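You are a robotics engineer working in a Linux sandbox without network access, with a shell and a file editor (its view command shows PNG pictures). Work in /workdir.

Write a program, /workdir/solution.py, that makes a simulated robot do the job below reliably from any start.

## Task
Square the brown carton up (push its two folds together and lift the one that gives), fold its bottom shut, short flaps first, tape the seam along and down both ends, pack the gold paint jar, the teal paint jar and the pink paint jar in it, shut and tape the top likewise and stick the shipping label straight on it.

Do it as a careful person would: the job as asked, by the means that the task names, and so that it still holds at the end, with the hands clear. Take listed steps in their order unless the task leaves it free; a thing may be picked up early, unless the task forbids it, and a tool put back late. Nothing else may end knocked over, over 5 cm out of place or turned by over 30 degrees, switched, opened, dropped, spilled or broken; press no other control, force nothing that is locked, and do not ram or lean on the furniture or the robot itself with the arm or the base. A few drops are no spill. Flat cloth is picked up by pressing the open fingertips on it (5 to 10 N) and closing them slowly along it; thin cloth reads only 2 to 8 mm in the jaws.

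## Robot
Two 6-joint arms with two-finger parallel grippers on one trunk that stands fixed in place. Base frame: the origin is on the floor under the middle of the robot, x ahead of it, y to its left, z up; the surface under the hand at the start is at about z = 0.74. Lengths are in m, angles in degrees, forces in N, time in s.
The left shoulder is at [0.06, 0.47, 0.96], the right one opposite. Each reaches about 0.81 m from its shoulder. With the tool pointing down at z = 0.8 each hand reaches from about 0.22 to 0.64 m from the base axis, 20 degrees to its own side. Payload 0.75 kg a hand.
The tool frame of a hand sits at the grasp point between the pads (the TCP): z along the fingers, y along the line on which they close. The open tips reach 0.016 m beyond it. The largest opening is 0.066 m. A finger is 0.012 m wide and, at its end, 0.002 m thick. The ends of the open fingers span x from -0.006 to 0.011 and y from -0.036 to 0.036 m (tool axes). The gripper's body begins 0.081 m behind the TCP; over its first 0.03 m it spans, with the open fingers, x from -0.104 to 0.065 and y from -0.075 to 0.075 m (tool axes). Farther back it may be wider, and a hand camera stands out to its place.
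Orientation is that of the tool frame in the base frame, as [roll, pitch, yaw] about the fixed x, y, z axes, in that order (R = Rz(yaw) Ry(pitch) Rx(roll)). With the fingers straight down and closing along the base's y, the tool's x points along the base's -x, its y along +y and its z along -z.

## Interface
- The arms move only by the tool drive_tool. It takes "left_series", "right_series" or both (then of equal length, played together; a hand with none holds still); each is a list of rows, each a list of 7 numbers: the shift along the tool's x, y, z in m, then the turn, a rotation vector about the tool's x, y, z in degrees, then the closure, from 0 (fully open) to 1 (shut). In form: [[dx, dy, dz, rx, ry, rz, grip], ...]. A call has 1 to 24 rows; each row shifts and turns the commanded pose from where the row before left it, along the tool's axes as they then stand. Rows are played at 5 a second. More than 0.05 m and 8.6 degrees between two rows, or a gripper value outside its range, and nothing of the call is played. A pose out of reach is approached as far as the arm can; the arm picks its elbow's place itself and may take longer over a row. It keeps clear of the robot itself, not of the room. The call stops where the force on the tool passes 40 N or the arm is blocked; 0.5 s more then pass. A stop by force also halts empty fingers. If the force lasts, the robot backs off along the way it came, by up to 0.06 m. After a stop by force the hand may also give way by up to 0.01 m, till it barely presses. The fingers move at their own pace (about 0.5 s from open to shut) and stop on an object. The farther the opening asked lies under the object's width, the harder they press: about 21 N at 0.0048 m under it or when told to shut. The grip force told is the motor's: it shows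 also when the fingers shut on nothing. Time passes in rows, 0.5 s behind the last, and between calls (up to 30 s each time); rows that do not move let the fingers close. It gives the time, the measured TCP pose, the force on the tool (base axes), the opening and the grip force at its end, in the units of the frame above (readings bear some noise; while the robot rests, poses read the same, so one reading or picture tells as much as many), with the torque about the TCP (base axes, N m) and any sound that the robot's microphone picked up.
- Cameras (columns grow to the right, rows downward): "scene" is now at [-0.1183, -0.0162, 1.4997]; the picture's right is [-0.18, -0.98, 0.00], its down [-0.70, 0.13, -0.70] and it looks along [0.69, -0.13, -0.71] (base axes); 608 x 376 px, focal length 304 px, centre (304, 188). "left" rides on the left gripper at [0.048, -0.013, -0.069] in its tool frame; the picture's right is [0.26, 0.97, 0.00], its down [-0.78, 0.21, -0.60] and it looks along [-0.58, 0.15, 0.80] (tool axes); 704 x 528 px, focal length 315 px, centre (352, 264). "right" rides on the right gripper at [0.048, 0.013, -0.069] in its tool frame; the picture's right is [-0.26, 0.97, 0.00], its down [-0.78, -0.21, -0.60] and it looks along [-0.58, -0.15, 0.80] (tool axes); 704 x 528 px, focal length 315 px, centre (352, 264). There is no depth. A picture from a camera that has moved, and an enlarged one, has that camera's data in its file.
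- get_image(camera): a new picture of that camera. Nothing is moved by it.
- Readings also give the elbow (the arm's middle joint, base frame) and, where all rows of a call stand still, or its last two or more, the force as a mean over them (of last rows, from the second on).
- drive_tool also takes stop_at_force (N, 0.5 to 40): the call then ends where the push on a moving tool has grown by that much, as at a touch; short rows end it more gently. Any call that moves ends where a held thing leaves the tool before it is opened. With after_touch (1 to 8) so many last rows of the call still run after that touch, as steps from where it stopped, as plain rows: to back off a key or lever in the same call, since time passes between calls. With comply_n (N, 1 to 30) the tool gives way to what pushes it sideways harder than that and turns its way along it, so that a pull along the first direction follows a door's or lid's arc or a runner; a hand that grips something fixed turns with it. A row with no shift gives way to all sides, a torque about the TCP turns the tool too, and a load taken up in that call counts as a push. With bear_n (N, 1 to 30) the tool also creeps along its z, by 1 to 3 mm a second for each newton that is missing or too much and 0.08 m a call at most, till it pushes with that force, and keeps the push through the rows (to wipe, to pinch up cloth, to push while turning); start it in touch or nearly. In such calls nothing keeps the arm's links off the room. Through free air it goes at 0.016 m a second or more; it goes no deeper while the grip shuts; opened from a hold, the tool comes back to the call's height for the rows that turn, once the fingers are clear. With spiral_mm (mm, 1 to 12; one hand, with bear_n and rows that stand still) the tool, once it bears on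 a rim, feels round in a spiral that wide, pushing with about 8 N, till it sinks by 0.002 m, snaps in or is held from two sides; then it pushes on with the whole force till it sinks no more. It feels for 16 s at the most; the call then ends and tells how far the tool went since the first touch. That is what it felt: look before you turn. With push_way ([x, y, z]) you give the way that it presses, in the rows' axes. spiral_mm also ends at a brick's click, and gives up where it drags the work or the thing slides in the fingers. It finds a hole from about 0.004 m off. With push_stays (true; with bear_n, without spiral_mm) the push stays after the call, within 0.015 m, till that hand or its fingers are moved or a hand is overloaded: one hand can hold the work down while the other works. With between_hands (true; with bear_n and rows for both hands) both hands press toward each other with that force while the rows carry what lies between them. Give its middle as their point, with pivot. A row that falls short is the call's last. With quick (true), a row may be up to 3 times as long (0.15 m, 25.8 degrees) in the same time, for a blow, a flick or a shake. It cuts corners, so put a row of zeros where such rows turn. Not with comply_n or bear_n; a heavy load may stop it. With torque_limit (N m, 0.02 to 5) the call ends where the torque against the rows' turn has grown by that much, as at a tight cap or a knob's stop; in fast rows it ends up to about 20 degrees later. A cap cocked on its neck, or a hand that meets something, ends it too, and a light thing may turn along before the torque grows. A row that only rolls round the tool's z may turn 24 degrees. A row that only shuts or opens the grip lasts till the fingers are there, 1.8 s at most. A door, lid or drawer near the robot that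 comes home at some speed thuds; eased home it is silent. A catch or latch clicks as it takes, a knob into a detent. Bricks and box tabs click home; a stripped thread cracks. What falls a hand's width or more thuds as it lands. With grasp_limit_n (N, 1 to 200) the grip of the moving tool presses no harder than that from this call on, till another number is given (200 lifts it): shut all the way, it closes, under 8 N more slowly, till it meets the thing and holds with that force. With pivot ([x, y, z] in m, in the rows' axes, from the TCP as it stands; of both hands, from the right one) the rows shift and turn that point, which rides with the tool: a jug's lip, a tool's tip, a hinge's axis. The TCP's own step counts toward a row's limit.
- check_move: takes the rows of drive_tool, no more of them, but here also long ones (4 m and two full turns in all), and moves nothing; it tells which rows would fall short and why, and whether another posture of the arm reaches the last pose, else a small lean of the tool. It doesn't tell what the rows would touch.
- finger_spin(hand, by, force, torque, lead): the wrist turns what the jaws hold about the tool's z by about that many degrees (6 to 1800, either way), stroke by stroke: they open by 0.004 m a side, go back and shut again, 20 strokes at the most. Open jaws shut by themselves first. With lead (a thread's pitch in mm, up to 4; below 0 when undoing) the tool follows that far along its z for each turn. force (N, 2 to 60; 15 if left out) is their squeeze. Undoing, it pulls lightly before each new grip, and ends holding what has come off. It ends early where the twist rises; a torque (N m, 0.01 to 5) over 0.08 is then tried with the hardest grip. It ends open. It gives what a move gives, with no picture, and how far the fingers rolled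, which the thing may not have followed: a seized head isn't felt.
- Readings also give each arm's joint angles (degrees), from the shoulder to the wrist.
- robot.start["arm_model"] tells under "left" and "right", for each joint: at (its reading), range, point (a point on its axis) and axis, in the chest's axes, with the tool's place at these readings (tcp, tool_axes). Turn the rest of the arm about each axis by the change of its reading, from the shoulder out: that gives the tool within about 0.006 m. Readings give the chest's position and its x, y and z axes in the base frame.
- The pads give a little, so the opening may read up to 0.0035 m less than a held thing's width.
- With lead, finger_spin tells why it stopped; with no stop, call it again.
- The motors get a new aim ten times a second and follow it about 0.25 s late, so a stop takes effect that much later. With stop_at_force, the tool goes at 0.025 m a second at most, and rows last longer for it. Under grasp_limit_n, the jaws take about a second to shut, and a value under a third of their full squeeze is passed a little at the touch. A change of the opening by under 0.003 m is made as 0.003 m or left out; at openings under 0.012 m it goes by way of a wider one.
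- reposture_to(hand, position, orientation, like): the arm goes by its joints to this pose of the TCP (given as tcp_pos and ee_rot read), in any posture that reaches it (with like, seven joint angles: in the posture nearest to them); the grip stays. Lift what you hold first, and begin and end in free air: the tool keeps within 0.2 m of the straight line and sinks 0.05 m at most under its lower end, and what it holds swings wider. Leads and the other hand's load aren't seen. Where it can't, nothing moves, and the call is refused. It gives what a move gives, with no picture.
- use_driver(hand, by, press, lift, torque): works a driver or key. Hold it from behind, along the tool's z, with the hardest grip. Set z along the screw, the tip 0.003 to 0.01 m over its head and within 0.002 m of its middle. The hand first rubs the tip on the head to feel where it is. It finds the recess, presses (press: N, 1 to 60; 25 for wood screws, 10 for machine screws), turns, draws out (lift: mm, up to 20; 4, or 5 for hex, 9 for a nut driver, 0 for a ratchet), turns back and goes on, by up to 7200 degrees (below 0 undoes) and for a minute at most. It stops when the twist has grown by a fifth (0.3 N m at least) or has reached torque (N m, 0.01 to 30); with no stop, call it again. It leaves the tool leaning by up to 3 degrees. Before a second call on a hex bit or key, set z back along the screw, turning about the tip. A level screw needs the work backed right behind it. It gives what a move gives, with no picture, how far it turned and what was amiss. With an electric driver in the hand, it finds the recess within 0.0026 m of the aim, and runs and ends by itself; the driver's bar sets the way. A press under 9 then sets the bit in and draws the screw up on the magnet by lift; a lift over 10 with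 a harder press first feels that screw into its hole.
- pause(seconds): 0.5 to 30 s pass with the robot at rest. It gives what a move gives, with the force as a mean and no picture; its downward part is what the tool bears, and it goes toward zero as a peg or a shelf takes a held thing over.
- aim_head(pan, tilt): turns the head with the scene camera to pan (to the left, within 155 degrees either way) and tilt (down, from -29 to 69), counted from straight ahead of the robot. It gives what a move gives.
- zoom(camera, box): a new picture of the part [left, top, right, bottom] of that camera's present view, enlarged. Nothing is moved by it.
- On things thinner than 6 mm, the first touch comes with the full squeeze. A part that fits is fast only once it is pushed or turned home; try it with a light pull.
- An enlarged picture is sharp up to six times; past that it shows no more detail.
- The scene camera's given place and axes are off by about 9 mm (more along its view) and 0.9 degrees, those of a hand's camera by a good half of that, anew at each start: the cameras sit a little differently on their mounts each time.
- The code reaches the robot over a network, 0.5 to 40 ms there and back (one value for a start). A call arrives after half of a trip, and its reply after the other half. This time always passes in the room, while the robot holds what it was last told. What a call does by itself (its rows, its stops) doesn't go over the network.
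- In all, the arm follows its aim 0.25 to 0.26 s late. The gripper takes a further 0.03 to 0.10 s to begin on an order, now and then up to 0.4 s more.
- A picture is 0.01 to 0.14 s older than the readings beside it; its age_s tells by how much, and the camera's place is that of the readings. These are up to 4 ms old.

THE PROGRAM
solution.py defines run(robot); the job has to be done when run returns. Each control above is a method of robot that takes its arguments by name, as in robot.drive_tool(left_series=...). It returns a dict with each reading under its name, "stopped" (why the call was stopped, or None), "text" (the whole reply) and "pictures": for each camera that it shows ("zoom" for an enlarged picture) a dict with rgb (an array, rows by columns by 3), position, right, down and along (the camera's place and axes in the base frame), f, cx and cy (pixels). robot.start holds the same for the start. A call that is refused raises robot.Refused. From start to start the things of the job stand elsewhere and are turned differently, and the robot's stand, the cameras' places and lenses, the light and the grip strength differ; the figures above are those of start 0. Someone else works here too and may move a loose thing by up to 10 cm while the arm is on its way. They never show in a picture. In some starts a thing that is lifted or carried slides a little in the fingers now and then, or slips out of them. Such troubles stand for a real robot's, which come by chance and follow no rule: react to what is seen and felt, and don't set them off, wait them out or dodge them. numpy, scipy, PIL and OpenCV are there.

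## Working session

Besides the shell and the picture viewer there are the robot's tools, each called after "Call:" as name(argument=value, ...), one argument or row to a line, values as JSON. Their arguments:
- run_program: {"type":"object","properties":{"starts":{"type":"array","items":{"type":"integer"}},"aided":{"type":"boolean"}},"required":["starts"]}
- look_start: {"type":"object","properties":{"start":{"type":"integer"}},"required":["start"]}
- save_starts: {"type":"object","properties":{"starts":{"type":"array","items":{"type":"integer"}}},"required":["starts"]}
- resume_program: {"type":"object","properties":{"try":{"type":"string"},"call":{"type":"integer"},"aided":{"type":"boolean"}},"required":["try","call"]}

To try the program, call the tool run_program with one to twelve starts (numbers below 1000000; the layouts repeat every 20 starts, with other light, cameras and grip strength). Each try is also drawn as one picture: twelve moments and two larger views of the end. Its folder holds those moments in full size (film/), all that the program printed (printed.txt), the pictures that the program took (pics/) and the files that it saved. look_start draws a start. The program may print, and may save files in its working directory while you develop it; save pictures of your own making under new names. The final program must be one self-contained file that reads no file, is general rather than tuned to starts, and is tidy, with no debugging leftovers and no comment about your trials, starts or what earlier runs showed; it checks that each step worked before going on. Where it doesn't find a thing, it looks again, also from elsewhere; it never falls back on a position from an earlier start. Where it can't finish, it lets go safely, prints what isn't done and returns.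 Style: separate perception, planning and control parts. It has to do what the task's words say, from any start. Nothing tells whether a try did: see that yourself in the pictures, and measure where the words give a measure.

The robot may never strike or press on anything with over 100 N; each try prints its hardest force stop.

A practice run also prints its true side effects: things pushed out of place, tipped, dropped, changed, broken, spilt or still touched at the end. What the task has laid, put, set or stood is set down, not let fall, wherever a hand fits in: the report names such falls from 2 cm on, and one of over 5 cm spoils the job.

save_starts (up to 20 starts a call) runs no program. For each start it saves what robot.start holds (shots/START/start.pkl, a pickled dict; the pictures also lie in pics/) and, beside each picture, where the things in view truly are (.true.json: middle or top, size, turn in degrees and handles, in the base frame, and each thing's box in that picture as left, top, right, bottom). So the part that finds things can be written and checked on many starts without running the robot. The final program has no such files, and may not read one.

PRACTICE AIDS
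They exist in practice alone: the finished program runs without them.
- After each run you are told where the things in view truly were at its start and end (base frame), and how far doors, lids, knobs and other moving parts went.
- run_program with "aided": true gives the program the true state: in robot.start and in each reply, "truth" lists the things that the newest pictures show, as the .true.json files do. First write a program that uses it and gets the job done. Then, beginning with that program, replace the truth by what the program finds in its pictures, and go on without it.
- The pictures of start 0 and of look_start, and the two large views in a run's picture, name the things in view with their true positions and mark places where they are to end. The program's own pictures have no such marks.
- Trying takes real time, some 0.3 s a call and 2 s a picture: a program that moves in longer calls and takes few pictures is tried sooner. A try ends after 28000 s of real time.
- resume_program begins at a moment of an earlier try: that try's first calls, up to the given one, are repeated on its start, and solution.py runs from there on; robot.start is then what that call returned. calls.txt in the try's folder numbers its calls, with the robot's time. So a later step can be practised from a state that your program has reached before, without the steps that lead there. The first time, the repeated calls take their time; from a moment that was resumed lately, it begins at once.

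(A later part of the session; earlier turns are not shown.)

Call:
run_program(
  starts=[30,31,32,33,35,36,37,38,39,40,41,42],
  aided=true,
)

```text
start 30: the program ran to its end; ended at 759 s after 379 calls; force stops 0; side effects: none; picture: runs/103_start30/film.png
truly, at the start (base frame, m): brown carton middle [0.402, 0.021, 0.742], turned -88.0 degrees; gold paint jar middle [0.402, 0.213, 0.772], turned -104.0 degrees; brown carton inside top [0.36, 0.02, 0.818], turned -88.0 degrees; teal paint jar middle [0.441, 0.288, 0.772], turned -21.0 degrees; pink paint jar middle [0.544, 0.166, 0.772], turned 41.0 degrees; shipping label middle [0.601, 0.278, 0.815], turned -87.0 degrees; purple t-shirt middle [0.449, 0.453, 0.761], its own corners (two of the hem, then the upper outer ends) [[0.406, 0.445, 0.745], [0.392, 0.472, 0.742], [0.435, 0.408, 0.741], [0.392, 0.526, 0.741]], the middle of its top edge [0.488, 0.442, 0.746], 27% lying open; brown carton back bottom flap middle [0.32, -0.131, 0.751], turned to 0.0 degrees (shut 90.0, open 0.0); brown carton front bottom flap middle [0.316, 0.019, 0.742], turned to 0.0 degrees (shut 90.0, open 0.0); brown carton back wall middle [0.406, -0.129, 0.751], turned to 178.0 degrees (shut 90.0, open 0.0); brown carton left bottom flap middle [0.319, 0.054, 0.748], turned to 0.0 degrees (shut 90.0, open 0.0); brown carton left wall middle [0.401, 0.056, 0.748], turned to 2.0 degrees (shut 90.0, open 0.0); brown carton back top flap middle [0.492, -0.127, 0.751], turned to 0.0 degrees (shut 90.0, open 0.0); brown carton front top flap middle [0.488, 0.023, 0.742], turned to 0.0 degrees (shut 90.0, open 0.0); brown carton left top flap middle [0.484, 0.058, 0.748], turned to 0.0 degrees (shut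 90.0, open 0.0); label feeder middle [0.627, 0.279, 0.777], turned -87.0 degrees
truly, at the end (base frame, m): brown carton middle [0.458, 0.107, 0.79], turned -79.0 degrees; gold paint jar middle [0.434, 0.091, 0.776], turned -15.0 degrees; brown carton inside top [0.382, 0.092, 0.748], turned -79.0 degrees; teal paint jar middle [0.332, 0.082, 0.776], turned -21.0 degrees; pink paint jar middle [0.458, 0.641, 0.772], turned 95.0 degrees; shipping label middle [0.601, 0.278, 0.815], turned -87.0 degrees
truly, parts that move: brown carton back bottom flap turns from 90 (shut) to 0 (open) degrees: 0 at the start, -1.5 to 90.5 on the way, 90.3 at the end; brown carton front bottom flap turns from 90 (shut) to 0 (open) degrees: 0 at the start, -1.5 to 90.5 on the way, 90.3 at the end; brown carton back wall turns from 90 (shut) to 0 (open) degrees: 178 at the start, 50.9 to 178 on the way, 88.7 at the end; brown carton left bottom flap turns from 90 (shut) to 0 (open) degrees: 0 at the start, -12.1 to 172 on the way, 90.5 at the end; brown carton left wall turns from 90 (shut) to 0 (open) degrees: 2 at the start, 2 to 129.1 on the way, 91.3 at the end; brown carton back top flap turns from 90 (shut) to 0 (open) degrees: 0 at the start, -4 to 1.6 on the way, -1.4 at the end; brown carton front top flap turns from 90 (shut) to 0 (open) degrees: 0 at the start, -0.6 to 5.7 on the way, 1.1 at the end; brown carton left top flap turns from 90 (shut) to 0 (open) degrees: 0 at the start, -3.8 to 0 on the way, -1.4 at the end
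Trying to move the teal jar aside: the jar was moved.
Trying to square the carton: the carton is not square.
Trying to pack the teal jar: the jar is not in the carton.
Trying to pack the teal jar: the teal jar is not to be seen.

start 31: the program ran to its end; ended at 1156 s after 591 calls; force stops 1, the hardest at 40 N; side effects: none; picture: runs/103_start31/film.png
truly, at the start (base frame, m): brown carton middle [0.478, -0.075, 0.742], turned -90.0 degrees; gold paint jar middle [0.506, 0.213, 0.772], turned 55.0 degrees; brown carton inside top [0.436, -0.075, 0.818], turned -90.0 degrees; teal paint jar middle [0.361, 0.187, 0.772], turned 16.0 degrees; pink paint jar middle [0.463, 0.09, 0.772], turned -39.0 degrees; shipping label middle [0.62, 0.18, 0.815], turned -90.0 degrees; brown carton left bottom flap middle [0.396, -0.04, 0.748], turned to 0.0 degrees (shut 90.0, open 0.0); brown carton front bottom flap middle [0.392, -0.075, 0.742], turned to 0.0 degrees (shut 90.0, open 0.0); brown carton back bottom flap middle [0.392, -0.225, 0.751], turned to 0.0 degrees (shut 90.0, open 0.0); brown carton left wall middle [0.478, -0.04, 0.748], turned to 2.0 degrees (shut 90.0, open 0.0); brown carton back wall middle [0.478, -0.225, 0.751], turned to 178.0 degrees (shut 90.0, open 0.0); brown carton left top flap middle [0.56, -0.04, 0.748], turned to 0.0 degrees (shut 90.0, open 0.0); brown carton front top flap middle [0.564, -0.075, 0.742], turned to 0.0 degrees (shut 90.0, open 0.0); purple t-shirt middle [0.449, 0.403, 0.761], its own corners (two of the hem, then the upper outer ends) [[0.406, 0.395, 0.745], [0.392, 0.422, 0.742], [0.435, 0.358, 0.741], [0.392, 0.476, 0.741]], the middle of its top edge [0.488, 0.392, 0.746], 27%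 lying open; brown carton back top flap middle [0.564, -0.225, 0.751], turned to 0.0 degrees (shut 90.0, open 0.0); label feeder middle [0.646, 0.18, 0.777], turned -90.0 degrees
truly, at the end (base frame, m): brown carton middle [0.435, -0.033, 0.79], turned -37.0 degrees; teal paint jar middle [0.347, -0.126, 0.775], turned 96.0 degrees; pink paint jar middle [0.386, -0.098, 0.775], turned 3.0 degrees; shipping label middle [0.396, -0.069, 0.842], turned -127.0 degrees
truly, parts that move: brown carton left bottom flap turns from 90 (shut) to 0 (open) degrees: 0 at the start, -7.2 to 172 on the way, 89.7 at the end; brown carton front bottom flap turns from 90 (shut) to 0 (open) degrees: 0 at the start, 0 to 90.3 on the way, 90 at the end; brown carton back bottom flap turns from 90 (shut) to 0 (open) degrees: 0 at the start, 0 to 90.4 on the way, 89.9 at the end; brown carton left wall turns from 90 (shut) to 0 (open) degrees: 2 at the start, 2 to 130.7 on the way, 91.4 at the end; brown carton back wall turns from 90 (shut) to 0 (open) degrees: 178 at the start, 49.3 to 178 on the way, 88.6 at the end; brown carton left top flap turns from 90 (shut) to 0 (open) degrees: 0 at the start, -7.2 to 172 on the way, 90 at the end; brown carton front top flap turns from 90 (shut) to 0 (open) degrees: 0 at the start, -0.7 to 90.3 on the way, 90.3 at the end; brown carton back top flap turns from 90 (shut) to 0 (open) degrees: 0 at the start, 0 to 90.1 on the way, 89.6 at the end
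Trying to tip the carton on its side: a hand met something.

start 32: the program ran to its end; ended at 1286 s after 635 calls; force stops 0; side effects: none; picture: runs/103_start32/film.png
truly, at the start (base frame, m): brown carton middle [0.304, -0.021, 0.742], turned -69.0 degrees; gold paint jar middle [0.311, 0.158, 0.772], turned 25.0 degrees; brown carton inside top [0.265, -0.036, 0.818], turned -69.0 degrees; teal paint jar middle [0.426, 0.141, 0.772], turned -95.0 degrees; pink paint jar middle [0.306, 0.26, 0.772], turned 46.0 degrees; shipping label middle [0.577, 0.158, 0.815], turned -72.0 degrees; brown carton front top flap middle [0.385, 0.009, 0.742], turned to 0.0 degrees (shut 90.0, open 0.0); brown carton left wall middle [0.292, 0.012, 0.748], turned to 2.0 degrees (shut 90.0, open 0.0); brown carton left top flap middle [0.369, 0.041, 0.748], turned to 0.0 degrees (shut 90.0, open 0.0); brown carton back wall middle [0.357, -0.161, 0.751], turned to 178.0 degrees (shut 90.0, open 0.0); brown carton back top flap middle [0.438, -0.131, 0.751], turned to 0.0 degrees (shut 90.0, open 0.0); brown carton front bottom flap middle [0.223, -0.052, 0.742], turned to 0.0 degrees (shut 90.0, open 0.0); brown carton left bottom flap middle [0.214, -0.017, 0.748], turned to 0.0 degrees (shut 90.0, open 0.0); brown carton back bottom flap middle [0.276, -0.192, 0.751], turned to 0.0 degrees (shut 90.0, open 0.0); carton leaflet middle [0.647, -0.15, 0.873], turned -90.0 degrees; purple t-shirt middle [0.349, 0.403, 0.761], its own corners (two of the hem, then the upper outer ends) [[0.306, 0.395, 0.745], [0.292, 0.422, 0.742], [0.335, 0.358, 0.741], [0.292, 0.476, 0.741]], the middle of its top edge [0.388, 0.392, 0.746], 27% lying open
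truly, at the end (base frame, m): brown carton middle [0.413, -0.052, 0.79], turned -41.0 degrees; teal paint jar middle [0.326, -0.145, 0.775], turned -24.0 degrees; pink paint jar middle [0.365, -0.118, 0.775], turned 113.0 degrees; shipping label middle [0.376, -0.087, 0.841], turned -130.0 degrees
truly, parts that move: brown carton front top flap turns from 90 (shut) to 0 (open) degrees: 0 at the start, -1.4 to 91.2 on the way, 91.1 at the end; brown carton left wall turns from 90 (shut) to 0 (open) degrees: 2 at the start, 2 to 130.9 on the way, 89.8 at the end; brown carton left top flap turns from 90 (shut) to 0 (open) degrees: 0 at the start, -8.4 to 168.1 on the way, 102.3 at the end; brown carton back wall turns from 90 (shut) to 0 (open) degrees: 178 at the start, 49.1 to 178 on the way, 90.2 at the end; brown carton back top flap turns from 90 (shut) to 0 (open) degrees: 0 at the start, -0.3 to 91 on the way, 90.5 at the end; brown carton front bottom flap turns from 90 (shut) to 0 (open) degrees: 0 at the start, 0 to 90.4 on the way, 90 at the end; brown carton left bottom flap turns from 90 (shut) to 0 (open) degrees: 0 at the start, -9.1 to 172 on the way, 89.7 at the end; brown carton back bottom flap turns from 90 (shut) to 0 (open) degrees: 0 at the start, 0 to 90.4 on the way, 90 at the end
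Trying to shut and tape the top: the tape tore off.

start 33: the program ran to its end; ended at 1109 s after 557 calls; force stops 0; side effects: none; picture: runs/103_start33/film.png
truly, at the start (base frame, m): brown carton middle [0.478, -0.125, 0.742], turned -90.0 degrees; gold paint jar middle [0.353, 0.177, 0.772], turned 94.0 degrees; brown carton inside top [0.436, -0.125, 0.818], turned -90.0 degrees; teal paint jar middle [0.439, 0.2, 0.772], turned -26.0 degrees; pink paint jar middle [0.432, 0.059, 0.772], turned 178.0 degrees; shipping label middle [0.62, 0.13, 0.815], turned -90.0 degrees; brown carton left bottom flap middle [0.396, -0.09, 0.748], turned to 0.0 degrees (shut 90.0, open 0.0); brown carton front bottom flap middle [0.392, -0.125, 0.742], turned to 0.0 degrees (shut 90.0, open 0.0); purple t-shirt middle [0.449, 0.353, 0.761], its own corners (two of the hem, then the upper outer ends) [[0.406, 0.345, 0.745], [0.392, 0.372, 0.742], [0.435, 0.308, 0.741], [0.392, 0.426, 0.741]], the middle of its top edge [0.488, 0.342, 0.746], 27% lying open; brown carton left wall middle [0.478, -0.09, 0.748], turned to 2.0 degrees (shut 90.0, open 0.0); brown carton back bottom flap middle [0.392, -0.275, 0.751], turned to 0.0 degrees (shut 90.0, open 0.0); label feeder middle [0.646, 0.13, 0.777], turned -90.0 degrees; brown carton left top flap middle [0.56, -0.09, 0.748], turned to 0.0 degrees (shut 90.0, open 0.0); brown carton back wall middle [0.478, -0.275, 0.751], turned to 178.0 degrees (shut 90.0, open 0.0); brown carton front top flap middle [0.564, -0.125, 0.742], turned to 0.0 degrees (shut 90.0, open 0.0); brown carton back top flap middle [0.564, -0.275, 0.751], turned to 0.0 degrees (shut 90.0, open 0.0)
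truly, at the end (base frame, m): gold paint jar middle [0.409, -0.066, 0.775], turned 172.0 degrees; teal paint jar middle [0.353, -0.145, 0.775], turned -13.0 degrees; pink paint jar middle [0.389, -0.109, 0.775], turned -160.0 degrees; shipping label middle [0.62, 0.13, 0.815], turned -90.0 degrees
truly, parts that move: brown carton left bottom flap turns from 90 (shut) to 0 (open) degrees: 0 at the start, -9.5 to 172 on the way, 89.7 at the end; brown carton front bottom flap turns from 90 (shut) to 0 (open) degrees: 0 at the start, 0 to 90.4 on the way, 90 at the end; brown carton left wall turns from 90 (shut) to 0 (open) degrees: 2 at the start, 2 to 132.1 on the way, 92 at the end; brown carton back bottom flap turns from 90 (shut) to 0 (open) degrees: 0 at the start, 0 to 90.4 on the way, 90 at the end; brown carton left top flap turns from 90 (shut) to 0 (open) degrees: 0 at the start, -9.5 to 172 on the way, 90 at the end; brown carton back wall turns from 90 (shut) to 0 (open) degrees: 178 at the start, 47.9 to 178 on the way, 88 at the end; brown carton front top flap turns from 90 (shut) to 0 (open) degrees: 0 at the start, -0.4 to 90.3 on the way, 90.3 at the end; brown carton back top flap turns from 90 (shut) to 0 (open) degrees: 0 at the start, 0 to 90 on the way, 89.4 at the end
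Trying to shut and tape the top: the tape tore off.
Trying to shut and tape the top: the tape tore off.

start 35: the program ran to its end; ended at 197 s after 94 calls; force stops 2, the hardest at 40 N; side effects: none; picture: runs/103_start35/film.png
truly, at the start (base frame, m): brown carton middle [0.376, -0.257, 0.742], turned -94.0 degrees; gold paint jar middle [0.358, -0.051, 0.772], turned -14.0 degrees; brown carton inside top [0.334, -0.255, 0.818], turned -94.0 degrees; teal paint jar middle [0.417, 0.106, 0.772], turned 7.0 degrees; pink paint jar middle [0.443, -0.056, 0.772], turned 131.0 degrees; shipping label middle [0.587, 0.065, 0.815], turned -83.0 degrees; brown carton left wall middle [0.378, -0.222, 0.748], turned to 2.0 degrees (shut 90.0, open 0.0); brown carton left bottom flap middle [0.296, -0.217, 0.748], turned to 0.0 degrees (shut 90.0, open 0.0); brown carton front bottom flap middle [0.29, -0.252, 0.742], turned to 0.0 degrees (shut 90.0, open 0.0); brown carton left top flap middle [0.46, -0.227, 0.748], turned to 0.0 degrees (shut 90.0, open 0.0); brown carton front top flap middle [0.462, -0.263, 0.742], turned to 0.0 degrees (shut 90.0, open 0.0); brown carton back wall middle [0.367, -0.407, 0.751], turned to 178.0 degrees (shut 90.0, open 0.0); purple t-shirt middle [0.399, 0.253, 0.761], its own corners (two of the hem, then the upper outer ends) [[0.356, 0.245, 0.745], [0.342, 0.272, 0.742], [0.385, 0.208, 0.741], [0.342, 0.327, 0.741]], the middle of its top edge [0.438, 0.242, 0.746], 27% lying open; brown carton back bottom flap middle [0.28, -0.401, 0.751], turned to 0.0 degrees (shut 90.0, open 0.0); label feeder middle [0.613, 0.068, 0.777], turned -83.0 degrees; brown carton back top flap middle [0.453,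 -0.412, 0.751], turned to 0.0 degrees (shut 90.0, open 0.0)
truly, at the end (base frame, m): brown carton middle [0.376, -0.257, 0.742], turned -94.0 degrees; gold paint jar middle [0.375, 0.442, 0.772], turned 42.0 degrees; brown carton inside top [0.334, -0.255, 0.818], turned -94.0 degrees; pink paint jar middle [0.474, 0.444, 0.772], turned -178.0 degrees; shipping label middle [0.587, 0.065, 0.815], turned -83.0 degrees
truly, parts that move: brown carton left wall turns from 90 (shut) to 0 (open) degrees: 2 at the start, 2 to 2 on the way, 2 at the end; brown carton left bottom flap turns from 90 (shut) to 0 (open) degrees: 0 at the start, 0 to 0 on the way, 0 at the end; brown carton front bottom flap turns from 90 (shut) to 0 (open) degrees: 0 at the start, 0 to 0 on the way, 0 at the end; brown carton left top flap turns from 90 (shut) to 0 (open) degrees: 0 at the start, 0 to 0 on the way, 0 at the end; brown carton front top flap turns from 90 (shut) to 0 (open) degrees: 0 at the start, 0 to 0 on the way, 0 at the end; brown carton back wall turns from 90 (shut) to 0 (open) degrees: 178 at the start, 178 to 178 on the way, 178 at the end; brown carton back bottom flap turns from 90 (shut) to 0 (open) degrees: 0 at the start, 0 to 0 on the way, 0 at the end; brown carton back top flap turns from 90 (shut) to 0 (open) degrees: 0 at the start, 0 to 0 on the way, 0 at the end
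Trying to move the teal jar aside: the jar is not in the hand.
Trying to open the carton: a hand met something.
Trying to open the carton: a hand met something.

start 36: the program ran to its end; ended at 537 s after 285 calls; force stops 0; side effects: none; picture: runs/103_start36/film.png
truly, at the start (base frame, m): brown carton middle [0.423, -0.154, 0.742], turned -86.0 degrees; gold paint jar middle [0.369, 0.004, 0.772], turned 89.0 degrees; brown carton inside top [0.381, -0.157, 0.818], turned -86.0 degrees; teal paint jar middle [0.344, 0.15, 0.772], turned 21.0 degrees; pink paint jar middle [0.433, 0.094, 0.772], turned 138.0 degrees; shipping label middle [0.628, 0.066, 0.815], turned -110.0 degrees; purple t-shirt middle [0.399, 0.303, 0.761], its own corners (two of the hem, then the upper outer ends) [[0.356, 0.295, 0.745], [0.342, 0.322, 0.742], [0.385, 0.258, 0.741], [0.342, 0.376, 0.741]], the middle of its top edge [0.438, 0.292, 0.746], 27% lying open; brown carton front bottom flap middle [0.337, -0.16, 0.742], turned to 0.0 degrees (shut 90.0, open 0.0); brown carton left bottom flap middle [0.338, -0.125, 0.748], turned to 0.0 degrees (shut 90.0, open 0.0); brown carton back bottom flap middle [0.347, -0.309, 0.751], turned to 0.0 degrees (shut 90.0, open 0.0); brown carton left wall middle [0.421, -0.119, 0.748], turned to 2.0 degrees (shut 90.0, open 0.0); brown carton back wall middle [0.433, -0.304, 0.751], turned to 178.0 degrees (shut 90.0, open 0.0); brown carton left top flap middle [0.503, -0.114, 0.748], turned to 0.0 degrees (shut 90.0, open 0.0); brown carton front top flap middle [0.509, -0.148, 0.742], turned to 0.0 degrees (shut 90.0, open 0.0); brown carton back top flap middle [0.519, -0.298, 0.751], turned to 0.0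 degrees (shut 90.0, open 0.0); label feeder middle [0.653, 0.057, 0.777], turned -110.0 degrees
truly, at the end (base frame, m): gold paint jar middle [0.347, 0.472, 0.772], turned 149.0 degrees; brown carton inside top [0.269, 0.729, 0.078], turned -34.0 degrees; teal paint jar middle [0.45, 0.48, 0.772], turned 71.0 degrees; pink paint jar middle [0.371, 0.575, 0.772], turned -157.0 degrees; shipping label middle [0.628, 0.066, 0.815], turned -110.0 degrees
truly, parts that move: brown carton front bottom flap turns from 90 (shut) to 0 (open) degrees: 0 at the start, 0 to 90.6 on the way, 90.1 at the end; brown carton left bottom flap turns from 90 (shut) to 0 (open) degrees: 0 at the start, -8.8 to 172 on the way, 101.6 at the end; brown carton back bottom flap turns from 90 (shut) to 0 (open) degrees: 0 at the start, 0 to 90.6 on the way, 90.1 at the end; brown carton left wall turns from 90 (shut) to 0 (open) degrees: 2 at the start, 2 to 130.3 on the way, 92.4 at the end; brown carton back wall turns from 90 (shut) to 0 (open) degrees: 178 at the start, 49.7 to 178 on the way, 87.6 at the end; brown carton left top flap turns from 90 (shut) to 0 (open) degrees: 0 at the start, -0.1 to 0 on the way, -0.1 at the end; brown carton front top flap turns from 90 (shut) to 0 (open) degrees: 0 at the start, -1 to 7 on the way, 0.8 at the end; brown carton back top flap turns from 90 (shut) to 0 (open) degrees: 0 at the start, -1.1 to 1.4 on the way, 1.3 at the end
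Trying to shut and tape the bottom: the tape tore off.
Trying to shut and tape the bottom: the carton is not to be seen.

start 37: the program ran to its end; ended at 330 s after 194 calls; force stops 0; side effects: none; picture: runs/103_start37/film.png
truly, at the start (base frame, m): brown carton middle [0.423, -0.124, 0.742], turned -101.0 degrees; gold paint jar middle [0.38, 0.093, 0.772], turned -106.0 degrees; brown carton inside top [0.382, -0.116, 0.818], turned -101.0 degrees; teal paint jar middle [0.482, 0.119, 0.772], turned -28.0 degrees; pink paint jar middle [0.42, 0.202, 0.772], turned 53.0 degrees; shipping label middle [0.6, 0.162, 0.815], turned -101.0 degrees; brown carton left bottom flap middle [0.349, -0.074, 0.748], turned to 0.0 degrees (shut 90.0, open 0.0); brown carton front bottom flap middle [0.338, -0.108, 0.742], turned to 0.0 degrees (shut 90.0, open 0.0); brown carton back bottom flap middle [0.31, -0.255, 0.751], turned to 0.0 degrees (shut 90.0, open 0.0); brown carton left wall middle [0.43, -0.089, 0.748], turned to 2.0 degrees (shut 90.0, open 0.0); brown carton back wall middle [0.395, -0.271, 0.751], turned to 178.0 degrees (shut 90.0, open 0.0); brown carton left top flap middle [0.511, -0.105, 0.748], turned to 0.0 degrees (shut 90.0, open 0.0); brown carton front top flap middle [0.508, -0.14, 0.742], turned to 0.0 degrees (shut 90.0, open 0.0); brown carton back top flap middle [0.48, -0.287, 0.751], turned to 0.0 degrees (shut 90.0, open 0.0); purple t-shirt middle [0.399, 0.403, 0.761], its own corners (two of the hem, then the upper outer ends) [[0.356, 0.395, 0.745], [0.342, 0.422, 0.742], [0.385, 0.358, 0.741], [0.342, 0.476, 0.741]], the middle of its top edge [0.438, 0.392, 0.746], 27% lying open; carton leaflet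 middle [0.674, -0.144, 0.873], turned -89.0 degrees
truly, at the end (base frame, m): brown carton middle [0.32, -0.14, 0.864], turned -35.0 degrees; gold paint jar middle [0.35, 0.586, 0.772], turned -35.0 degrees; brown carton inside top [0.364, -0.077, 0.906], turned -35.0 degrees; teal paint jar middle [0.451, 0.605, 0.772], turned 28.0 degrees; pink paint jar middle [0.371, 0.687, 0.772], turned 125.0 degrees; shipping label middle [0.6, 0.162, 0.815], turned -101.0 degrees
truly, parts that move: brown carton left bottom flap turns from 90 (shut) to 0 (open) degrees: 0 at the start, -12.6 to 0.4 on the way, -0.7 at the end; brown carton front bottom flap turns from 90 (shut) to 0 (open) degrees: 0 at the start, 0 to 0.8 on the way, 0.8 at the end; brown carton back bottom flap turns from 90 (shut) to 0 (open) degrees: 0 at the start, 0 to 0 on the way, 0 at the end; brown carton left wall turns from 90 (shut) to 0 (open) degrees: 2 at the start, 2 to 124.2 on the way, 84 at the end; brown carton back wall turns from 90 (shut) to 0 (open) degrees: 178 at the start, 55.8 to 178 on the way, 96 at the end; brown carton left top flap turns from 90 (shut) to 0 (open) degrees: 0 at the start, 0 to 0 on the way, -0 at the end; brown carton front top flap turns from 90 (shut) to 0 (open) degrees: 0 at the start, 0 to 1.9 on the way, 1.4 at the end; brown carton back top flap turns from 90 (shut) to 0 (open) degrees: 0 at the start, 0 to 0.1 on the way, 0.1 at the end
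Trying to square the carton: the carton is not square.
Trying to square the carton: the carton is not square.

start 38: the program ran to its end; ended at 574 s after 295 calls; force stops 0; side effects: order carton on the floor; picture: runs/103_start38/film.png
truly, at the start (base frame, m): brown carton middle [0.436, -0.111, 0.742], turned -100.0 degrees; gold paint jar middle [0.547, 0.132, 0.772], turned -164.0 degrees; brown carton inside top [0.394, -0.104, 0.818], turned -100.0 degrees; teal paint jar middle [0.367, 0.12, 0.772], turned -176.0 degrees; pink paint jar middle [0.457, 0.158, 0.772], turned 91.0 degrees; shipping label middle [0.659, 0.202, 0.815], turned -77.0 degrees; purple t-shirt middle [0.449, 0.403, 0.761], its own corners (two of the hem, then the upper outer ends) [[0.406, 0.395, 0.745], [0.392, 0.422, 0.742], [0.435, 0.358, 0.741], [0.392, 0.477, 0.741]], the middle of its top edge [0.488, 0.392, 0.746], 27% lying open; brown carton left bottom flap middle [0.361, -0.063, 0.748], turned to 0.0 degrees (shut 90.0, open 0.0); brown carton front bottom flap middle [0.351, -0.097, 0.742], turned to 0.0 degrees (shut 90.0, open 0.0); brown carton left wall middle [0.442, -0.077, 0.748], turned to 2.0 degrees (shut 90.0, open 0.0); brown carton back bottom flap middle [0.325, -0.244, 0.751], turned to 0.0 degrees (shut 90.0, open 0.0); brown carton back wall middle [0.41, -0.259, 0.751], turned to 178.0 degrees (shut 90.0, open 0.0); label feeder middle [0.684, 0.208, 0.777], turned -77.0 degrees; brown carton left top flap middle [0.523, -0.091, 0.748], turned to 0.0 degrees (shut 90.0, open 0.0); brown carton front top flap middle [0.521, -0.126, 0.742], turned to 0.0 degrees (shut 90.0, open 0.0); brown carton back top flap middle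 [0.495, -0.274, 0.751], turned to 0.0 degrees (shut 90.0, open 0.0)
truly, at the end (base frame, m): brown carton middle [0.1, 0.638, 0.113], turned -148.0 degrees; gold paint jar middle [0.359, 0.561, 0.772], turned -107.0 degrees; teal paint jar middle [0.358, 0.666, 0.772], turned -105.0 degrees; pink paint jar middle [0.454, 0.602, 0.772], turned 148.0 degrees; shipping label middle [0.659, 0.202, 0.815], turned -77.0 degrees
truly, parts that move: brown carton left bottom flap turns from 90 (shut) to 0 (open) degrees: 0 at the start, -8.7 to 172 on the way, 101.6 at the end; brown carton front bottom flap turns from 90 (shut) to 0 (open) degrees: 0 at the start, -1.5 to 90.3 on the way, 90.1 at the end; brown carton left wall turns from 90 (shut) to 0 (open) degrees: 2 at the start, 2 to 129.5 on the way, 88.4 at the end; brown carton back bottom flap turns from 90 (shut) to 0 (open) degrees: 0 at the start, -1.5 to 90.8 on the way, 90.4 at the end; brown carton back wall turns from 90 (shut) to 0 (open) degrees: 178 at the start, 50.5 to 178 on the way, 91.6 at the end; brown carton left top flap turns from 90 (shut) to 0 (open) degrees: 0 at the start, 0 to 0 on the way, 0 at the end; brown carton front top flap turns from 90 (shut) to 0 (open) degrees: 0 at the start, -1.4 to 5.7 on the way, 1.1 at the end; brown carton back top flap turns from 90 (shut) to 0 (open) degrees: 0 at the start, -0.2 to 2.6 on the way, 1.3 at the end
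Trying to move the gold jar aside: the jar was moved.
Trying to shut and tape the bottom: the carton is not to be seen.
Trying to shut and tape the bottom: the carton was moved.

start 39: the program ran to its end; ended at 77 s after 48 calls; force stops 0; side effects: none; picture: runs/103_start39/film.png
truly, at the start (base frame, m): brown carton middle [0.411, -0.256, 0.742], turned -92.0 degrees; gold paint jar middle [0.484, 0.01, 0.772], turned 166.0 degrees; brown carton inside top [0.369, -0.254, 0.818], turned -92.0 degrees; teal paint jar middle [0.323, 0.04, 0.772], turned -159.0 degrees; pink paint jar middle [0.318, -0.069, 0.772], turned -52.0 degrees; shipping label middle [0.612, 0.053, 0.815], turned -103.0 degrees; brown carton back top flap middle [0.492, -0.409, 0.751], turned to 0.0 degrees (shut 90.0, open 0.0); brown carton back wall middle [0.406, -0.406, 0.751], turned to 178.0 degrees (shut 90.0, open 0.0); brown carton front top flap middle [0.498, -0.259, 0.742], turned to 0.0 degrees (shut 90.0, open 0.0); carton leaflet middle [0.668, -0.263, 0.873], turned -90.0 degrees; brown carton left top flap middle [0.495, -0.224, 0.748], turned to 0.0 degrees (shut 90.0, open 0.0); brown carton back bottom flap middle [0.319, -0.402, 0.751], turned to 0.0 degrees (shut 90.0, open 0.0); brown carton left wall middle [0.413, -0.221, 0.748], turned to 2.0 degrees (shut 90.0, open 0.0); purple t-shirt middle [0.399, 0.253, 0.761], its own corners (two of the hem, then the upper outer ends) [[0.356, 0.245, 0.745], [0.342, 0.272, 0.742], [0.385, 0.208, 0.741], [0.342, 0.326, 0.741]], the middle of its top edge [0.438, 0.242, 0.746], 27% lying open; brown carton front bottom flap middle [0.325, -0.253, 0.742], turned to 0.0 degrees (shut 90.0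, open 0.0); brown carton left bottom flap middle [0.33, -0.218, 0.748], turned to 0.0 degrees (shut 90.0, open 0.0)
truly, at the end (base frame, m): brown carton middle [0.411, -0.256, 0.742], turned -92.0 degrees; gold paint jar middle [0.428, -0.051, 0.772], turned 174.0 degrees; brown carton inside top [0.369, -0.254, 0.818], turned -92.0 degrees; teal paint jar middle [0.323, 0.04, 0.772], turned -159.0 degrees; pink paint jar middle [0.318, -0.069, 0.772], turned -52.0 degrees; shipping label middle [0.612, 0.053, 0.815], turned -103.0 degrees
truly, parts that move: brown carton back top flap turns from 90 (shut) to 0 (open) degrees: 0 at the start, 0 to 0 on the way, 0 at the end; brown carton back wall turns from 90 (shut) to 0 (open) degrees: 178 at the start, 178 to 178 on the way, 178 at the end; brown carton front top flap turns from 90 (shut) to 0 (open) degrees: 0 at the start, 0 to 0 on the way, 0 at the end; brown carton left top flap turns from 90 (shut) to 0 (open) degrees: 0 at the start, 0 to 0 on the way, 0 at the end; brown carton back bottom flap turns from 90 (shut) to 0 (open) degrees: 0 at the start, 0 to 0 on the way, 0 at the end; brown carton left wall turns from 90 (shut) to 0 (open) degrees: 2 at the start, 2 to 2 on the way, 2 at the end; brown carton front bottom flap turns from 90 (shut) to 0 (open) degrees: 0 at the start, 0 to 0 on the way, 0 at the end; brown carton left bottom flap turns from 90 (shut) to 0 (open) degrees: 0 at the start, 0 to 0 on the way, 0 at the end
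Trying to move the gold jar aside: the jar was moved.
Trying to move the gold jar aside: the jar is not in the hand.

start 40: the program ran to its end; ended at 777 s after 400 calls; force stops 0; side effects: none; picture: runs/103_start40/film.png
truly, at the start (base frame, m): brown carton middle [0.302, -0.197, 0.742], turned -87.0 degrees; gold paint jar middle [0.435, 0.032, 0.772], turned -5.0 degrees; brown carton inside top [0.26, -0.199, 0.818], turned -87.0 degrees; teal paint jar middle [0.349, 0.06, 0.772], turned 4.0 degrees; pink paint jar middle [0.36, -0.034, 0.772], turned -32.0 degrees; shipping label middle [0.536, 0.032, 0.815], turned -88.0 degrees; brown carton back top flap middle [0.396, -0.342, 0.751], turned to 0.0 degrees (shut 90.0, open 0.0); carton leaflet middle [0.637, -0.276, 0.873], turned -94.0 degrees; brown carton back wall middle [0.309, -0.346, 0.751], turned to 178.0 degrees (shut 90.0, open 0.0); brown carton front top flap middle [0.388, -0.192, 0.742], turned to 0.0 degrees (shut 90.0, open 0.0); brown carton left top flap middle [0.382, -0.157, 0.748], turned to 0.0 degrees (shut 90.0, open 0.0); brown carton left wall middle [0.3, -0.162, 0.748], turned to 2.0 degrees (shut 90.0, open 0.0); brown carton back bottom flap middle [0.223, -0.351, 0.751], turned to 0.0 degrees (shut 90.0, open 0.0); purple t-shirt middle [0.349, 0.253, 0.761], its own corners (two of the hem, then the upper outer ends) [[0.306, 0.245, 0.745], [0.292, 0.272, 0.742], [0.335, 0.208, 0.741], [0.292, 0.326, 0.741]], the middle of its top edge [0.388, 0.242, 0.746], 27% lying open; brown carton left bottom flap middle [0.217, -0.166, 0.748], turned to 0.0 degrees (shut 90.0, open 0.0); label feeder middle [0.562, 0.032, 0.777], turned -88.0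 degrees
truly, at the end (base frame, m): brown carton middle [0.299, -0.014, 0.864], turned -95.0 degrees; gold paint jar middle [0.356, 0.433, 0.772], turned 36.0 degrees; brown carton inside top [0.376, -0.02, 0.906], turned -95.0 degrees; teal paint jar middle [0.458, 0.419, 0.772], turned 52.0 degrees; pink paint jar middle [0.358, 0.532, 0.772], turned 40.0 degrees; shipping label middle [0.543, 0.039, 0.815], turned -92.0 degrees; light switch rocker middle [0.735, 0.45, 1.143], turned to 7.0 degrees (shut -7.0, open 7.0)
truly, parts that move: brown carton back top flap turns from 90 (shut) to 0 (open) degrees: 0 at the start, -5.3 to 5.6 on the way, -0.6 at the end; brown carton back wall turns from 90 (shut) to 0 (open) degrees: 178 at the start, 45 to 178 on the way, 89.1 at the end; brown carton front top flap turns from 90 (shut) to 0 (open) degrees: 0 at the start, -0.6 to 8.3 on the way, -0.1 at the end; brown carton left top flap turns from 90 (shut) to 0 (open) degrees: 0 at the start, 0 to 7.3 on the way, 1.4 at the end; brown carton left wall turns from 90 (shut) to 0 (open) degrees: 2 at the start, 2 to 135 on the way, 90.9 at the end; brown carton back bottom flap turns from 90 (shut) to 0 (open) degrees: 0 at the start, -0.2 to 90.9 on the way, 90.6 at the end; brown carton left bottom flap turns from 90 (shut) to 0 (open) degrees: 0 at the start, -6.3 to 172 on the way, 100.9 at the end; brown carton front bottom flap turns from 90 (shut) to 0 (open) degrees: 0 at the start, -0.4 to 91.1 on the way, 90.8 at the end
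Trying to shut and tape the bottom: the tape did not stick to the top.
Trying to tip the carton on its side: the carton does not lie on its side.
Trying to tip the carton on its side: the carton does not lie on its side.

start 41: the program ran to its end; ended at 540 s after 291 calls; force stops 1, the hardest at 40 N; side effects: none; picture: runs/103_start41/film.png
truly, at the start (base frame, m): gold paint jar middle [0.353, 0.092, 0.772], turned 133.0 degrees; brown carton inside top [0.369, -0.216, 0.818], turned -99.0 degrees; teal paint jar middle [0.503, 0.153, 0.772], turned 133.0 degrees; pink paint jar middle [0.468, -0.009, 0.772], turned -176.0 degrees; shipping label middle [0.622, 0.057, 0.815], turned -99.0 degrees; brown carton left bottom flap middle [0.335, -0.175, 0.748], turned to 0.0 degrees (shut 90.0, open 0.0); brown carton front bottom flap middle [0.325, -0.209, 0.742], turned to 0.0 degrees (shut 90.0, open 0.0); brown carton left wall middle [0.416, -0.189, 0.748], turned to 2.0 degrees (shut 90.0, open 0.0); brown carton back bottom flap middle [0.3, -0.357, 0.751], turned to 0.0 degrees (shut 90.0, open 0.0); brown carton back wall middle [0.386, -0.371, 0.751], turned to 178.0 degrees (shut 90.0, open 0.0); brown carton left top flap middle [0.497, -0.202, 0.748], turned to 0.0 degrees (shut 90.0, open 0.0); brown carton front top flap middle [0.495, -0.237, 0.742], turned to 0.0 degrees (shut 90.0, open 0.0); brown carton back top flap middle [0.471, -0.385, 0.751], turned to 0.0 degrees (shut 90.0, open 0.0); carton leaflet middle [0.697, -0.25, 0.873], turned -90.0 degrees
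truly, at the end (base frame, m): brown carton middle [0.443, 0.653, 0.864], turned 75.0 degrees; gold paint jar middle [0.343, 0.477, 0.772], turned -176.0 degrees; brown carton inside top [0.369, 0.673, 0.906], turned 75.0 degrees; teal paint jar middle [0.473, 0.473, 0.772], turned 174.0 degrees; pink paint jar middle [0.367, 0.584, 0.772], turned -110.0 degrees; shipping label middle [0.622, 0.057, 0.815], turned -99.0 degrees; brown carton left bottom flap middle [0.349, 0.601, 0.907], turned to 92.2 degrees (shut 90.0, open 0.0); brown carton back bottom flap middle [0.331, 0.681, 0.912], turned to 90.3 degrees (shut 90.0, open 0.0); brown carton front bottom flap middle [0.406, 0.663, 0.912], turned to 90.4 degrees (shut 90.0, open 0.0); brown carton left wall middle [0.34, 0.564, 0.864], turned to 90.8 degrees (shut 90.0, open 0.0); brown carton back wall middle [0.294, 0.69, 0.864], turned to 89.2 degrees (shut 90.0, open 0.0); brown carton left top flap middle [0.34, 0.563, 0.782], turned to -0.7 degrees (shut 90.0, open 0.0)
truly, parts that move: brown carton left bottom flap turns from 90 (shut) to 0 (open) degrees: 0 at the start, -8.2 to 172 on the way, 92.2 at the end; brown carton front bottom flap turns from 90 (shut) to 0 (open) degrees: 0 at the start, 0 to 90.5 on the way, 90.4 at the end; brown carton left wall turns from 90 (shut) to 0 (open) degrees: 2 at the start, 2 to 128.9 on the way, 90.8 at the end; brown carton back bottom flap turns from 90 (shut) to 0 (open) degrees: 0 at the start, 0 to 90.5 on the way, 90.3 at the end; brown carton back wall turns from 90 (shut) to 0 (open) degrees: 178 at the start, 51.1 to 178 on the way, 89.2 at the end; brown carton left top flap turns from 90 (shut) to 0 (open) degrees: 0 at the start, -0.7 to 0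 on the way, -0.7 at the end; brown carton front top flap turns from 90 (shut) to 0 (open) degrees: 0 at the start, -0.1 to 4.6 on the way, 1 at the end; brown carton back top flap turns from 90 (shut) to 0 (open) degrees: 0 at the start, -0.7 to 1.2 on the way, 1.2 at the end
Trying to shut and tape the bottom: a hand met something.
Trying to shut and tape the bottom: a hand could not reach its place.

start 42: the program ran to its end; ended at 661 s after 335 calls; force stops 0; side effects: none; picture: runs/103_start42/film.png
truly, at the start (base frame, m): brown carton middle [0.378, -0.175, 0.742], turned -90.0 degrees; gold paint jar middle [0.423, 0.154, 0.772], turned 150.0 degrees; brown carton inside top [0.336, -0.175, 0.818], turned -90.0 degrees; teal paint jar middle [0.307, 0.054, 0.772], turned 155.0 degrees; pink paint jar middle [0.405, -0.013, 0.772], turned -124.0 degrees; shipping label middle [0.52, 0.08, 0.815], turned -90.0 degrees; brown carton left wall middle [0.378, -0.14, 0.748], turned to 2.0 degrees (shut 90.0, open 0.0); brown carton left top flap middle [0.46, -0.14, 0.748], turned to 0.0 degrees (shut 90.0, open 0.0); brown carton front top flap middle [0.464, -0.175, 0.742], turned to 0.0 degrees (shut 90.0, open 0.0); brown carton back wall middle [0.378, -0.325, 0.751], turned to 178.0 degrees (shut 90.0, open 0.0); brown carton left bottom flap middle [0.296, -0.14, 0.748], turned to 0.0 degrees (shut 90.0, open 0.0); brown carton front bottom flap middle [0.292, -0.175, 0.742], turned to 0.0 degrees (shut 90.0, open 0.0); brown carton back top flap middle [0.464, -0.325, 0.751], turned to 0.0 degrees (shut 90.0, open 0.0); brown carton back bottom flap middle [0.292, -0.325, 0.751], turned to 0.0 degrees (shut 90.0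, open 0.0); carton leaflet middle [0.647, -0.25, 0.873], turned -90.0 degrees; label feeder middle [0.546, 0.08, 0.777], turned -90.0 degrees
truly, at the end (base frame, m): brown carton middle [0.363, -0.096, 0.864], turned -73.0 degrees; gold paint jar middle [0.357, 0.496, 0.772], turned -166.0 degrees; brown carton inside top [0.436, -0.074, 0.906], turned -73.0 degrees; teal paint jar middle [0.456, 0.461, 0.772], turned -149.0 degrees; pink paint jar middle [0.355, 0.596, 0.772], turned -48.0 degrees; shipping label middle [0.538, 0.059, 0.816], turned -95.0 degrees; light switch rocker middle [0.735, 0.5, 1.143], turned to 7.0 degrees (shut -7.0, open 7.0)
truly, parts that move: brown carton left wall turns from 90 (shut) to 0 (open) degrees: 2 at the start, 2 to 131.9 on the way, 88.6 at the end; brown carton left top flap turns from 90 (shut) to 0 (open) degrees: 0 at the start, 0 to 8.6 on the way, 1.3 at the end; brown carton front top flap turns from 90 (shut) to 0 (open) degrees: 0 at the start, -1.4 to 5.9 on the way, 0.5 at the end; brown carton back wall turns from 90 (shut) to 0 (open) degrees: 178 at the start, 48.1 to 178 on the way, 91.4 at the end; brown carton left bottom flap turns from 90 (shut) to 0 (open) degrees: 0 at the start, -10 to 172 on the way, 100.7 at the end; brown carton front bottom flap turns from 90 (shut) to 0 (open) degrees: 0 at the start, 0 to 90.8 on the way, 90.6 at the end; brown carton back top flap turns from 90 (shut) to 0 (open) degrees: 0 at the start, -3.6 to 10.1 on the way, 0.2 at the end; brown carton back bottom flap turns from 90 (shut) to 0 (open) degrees: 0 at the start, 0 to 90.9 on the way, 90.6 at the end
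Trying to tip the carton on its side: the carton does not lie on its side.
Trying to tip the carton on its side: the carton does not lie on its side.
```

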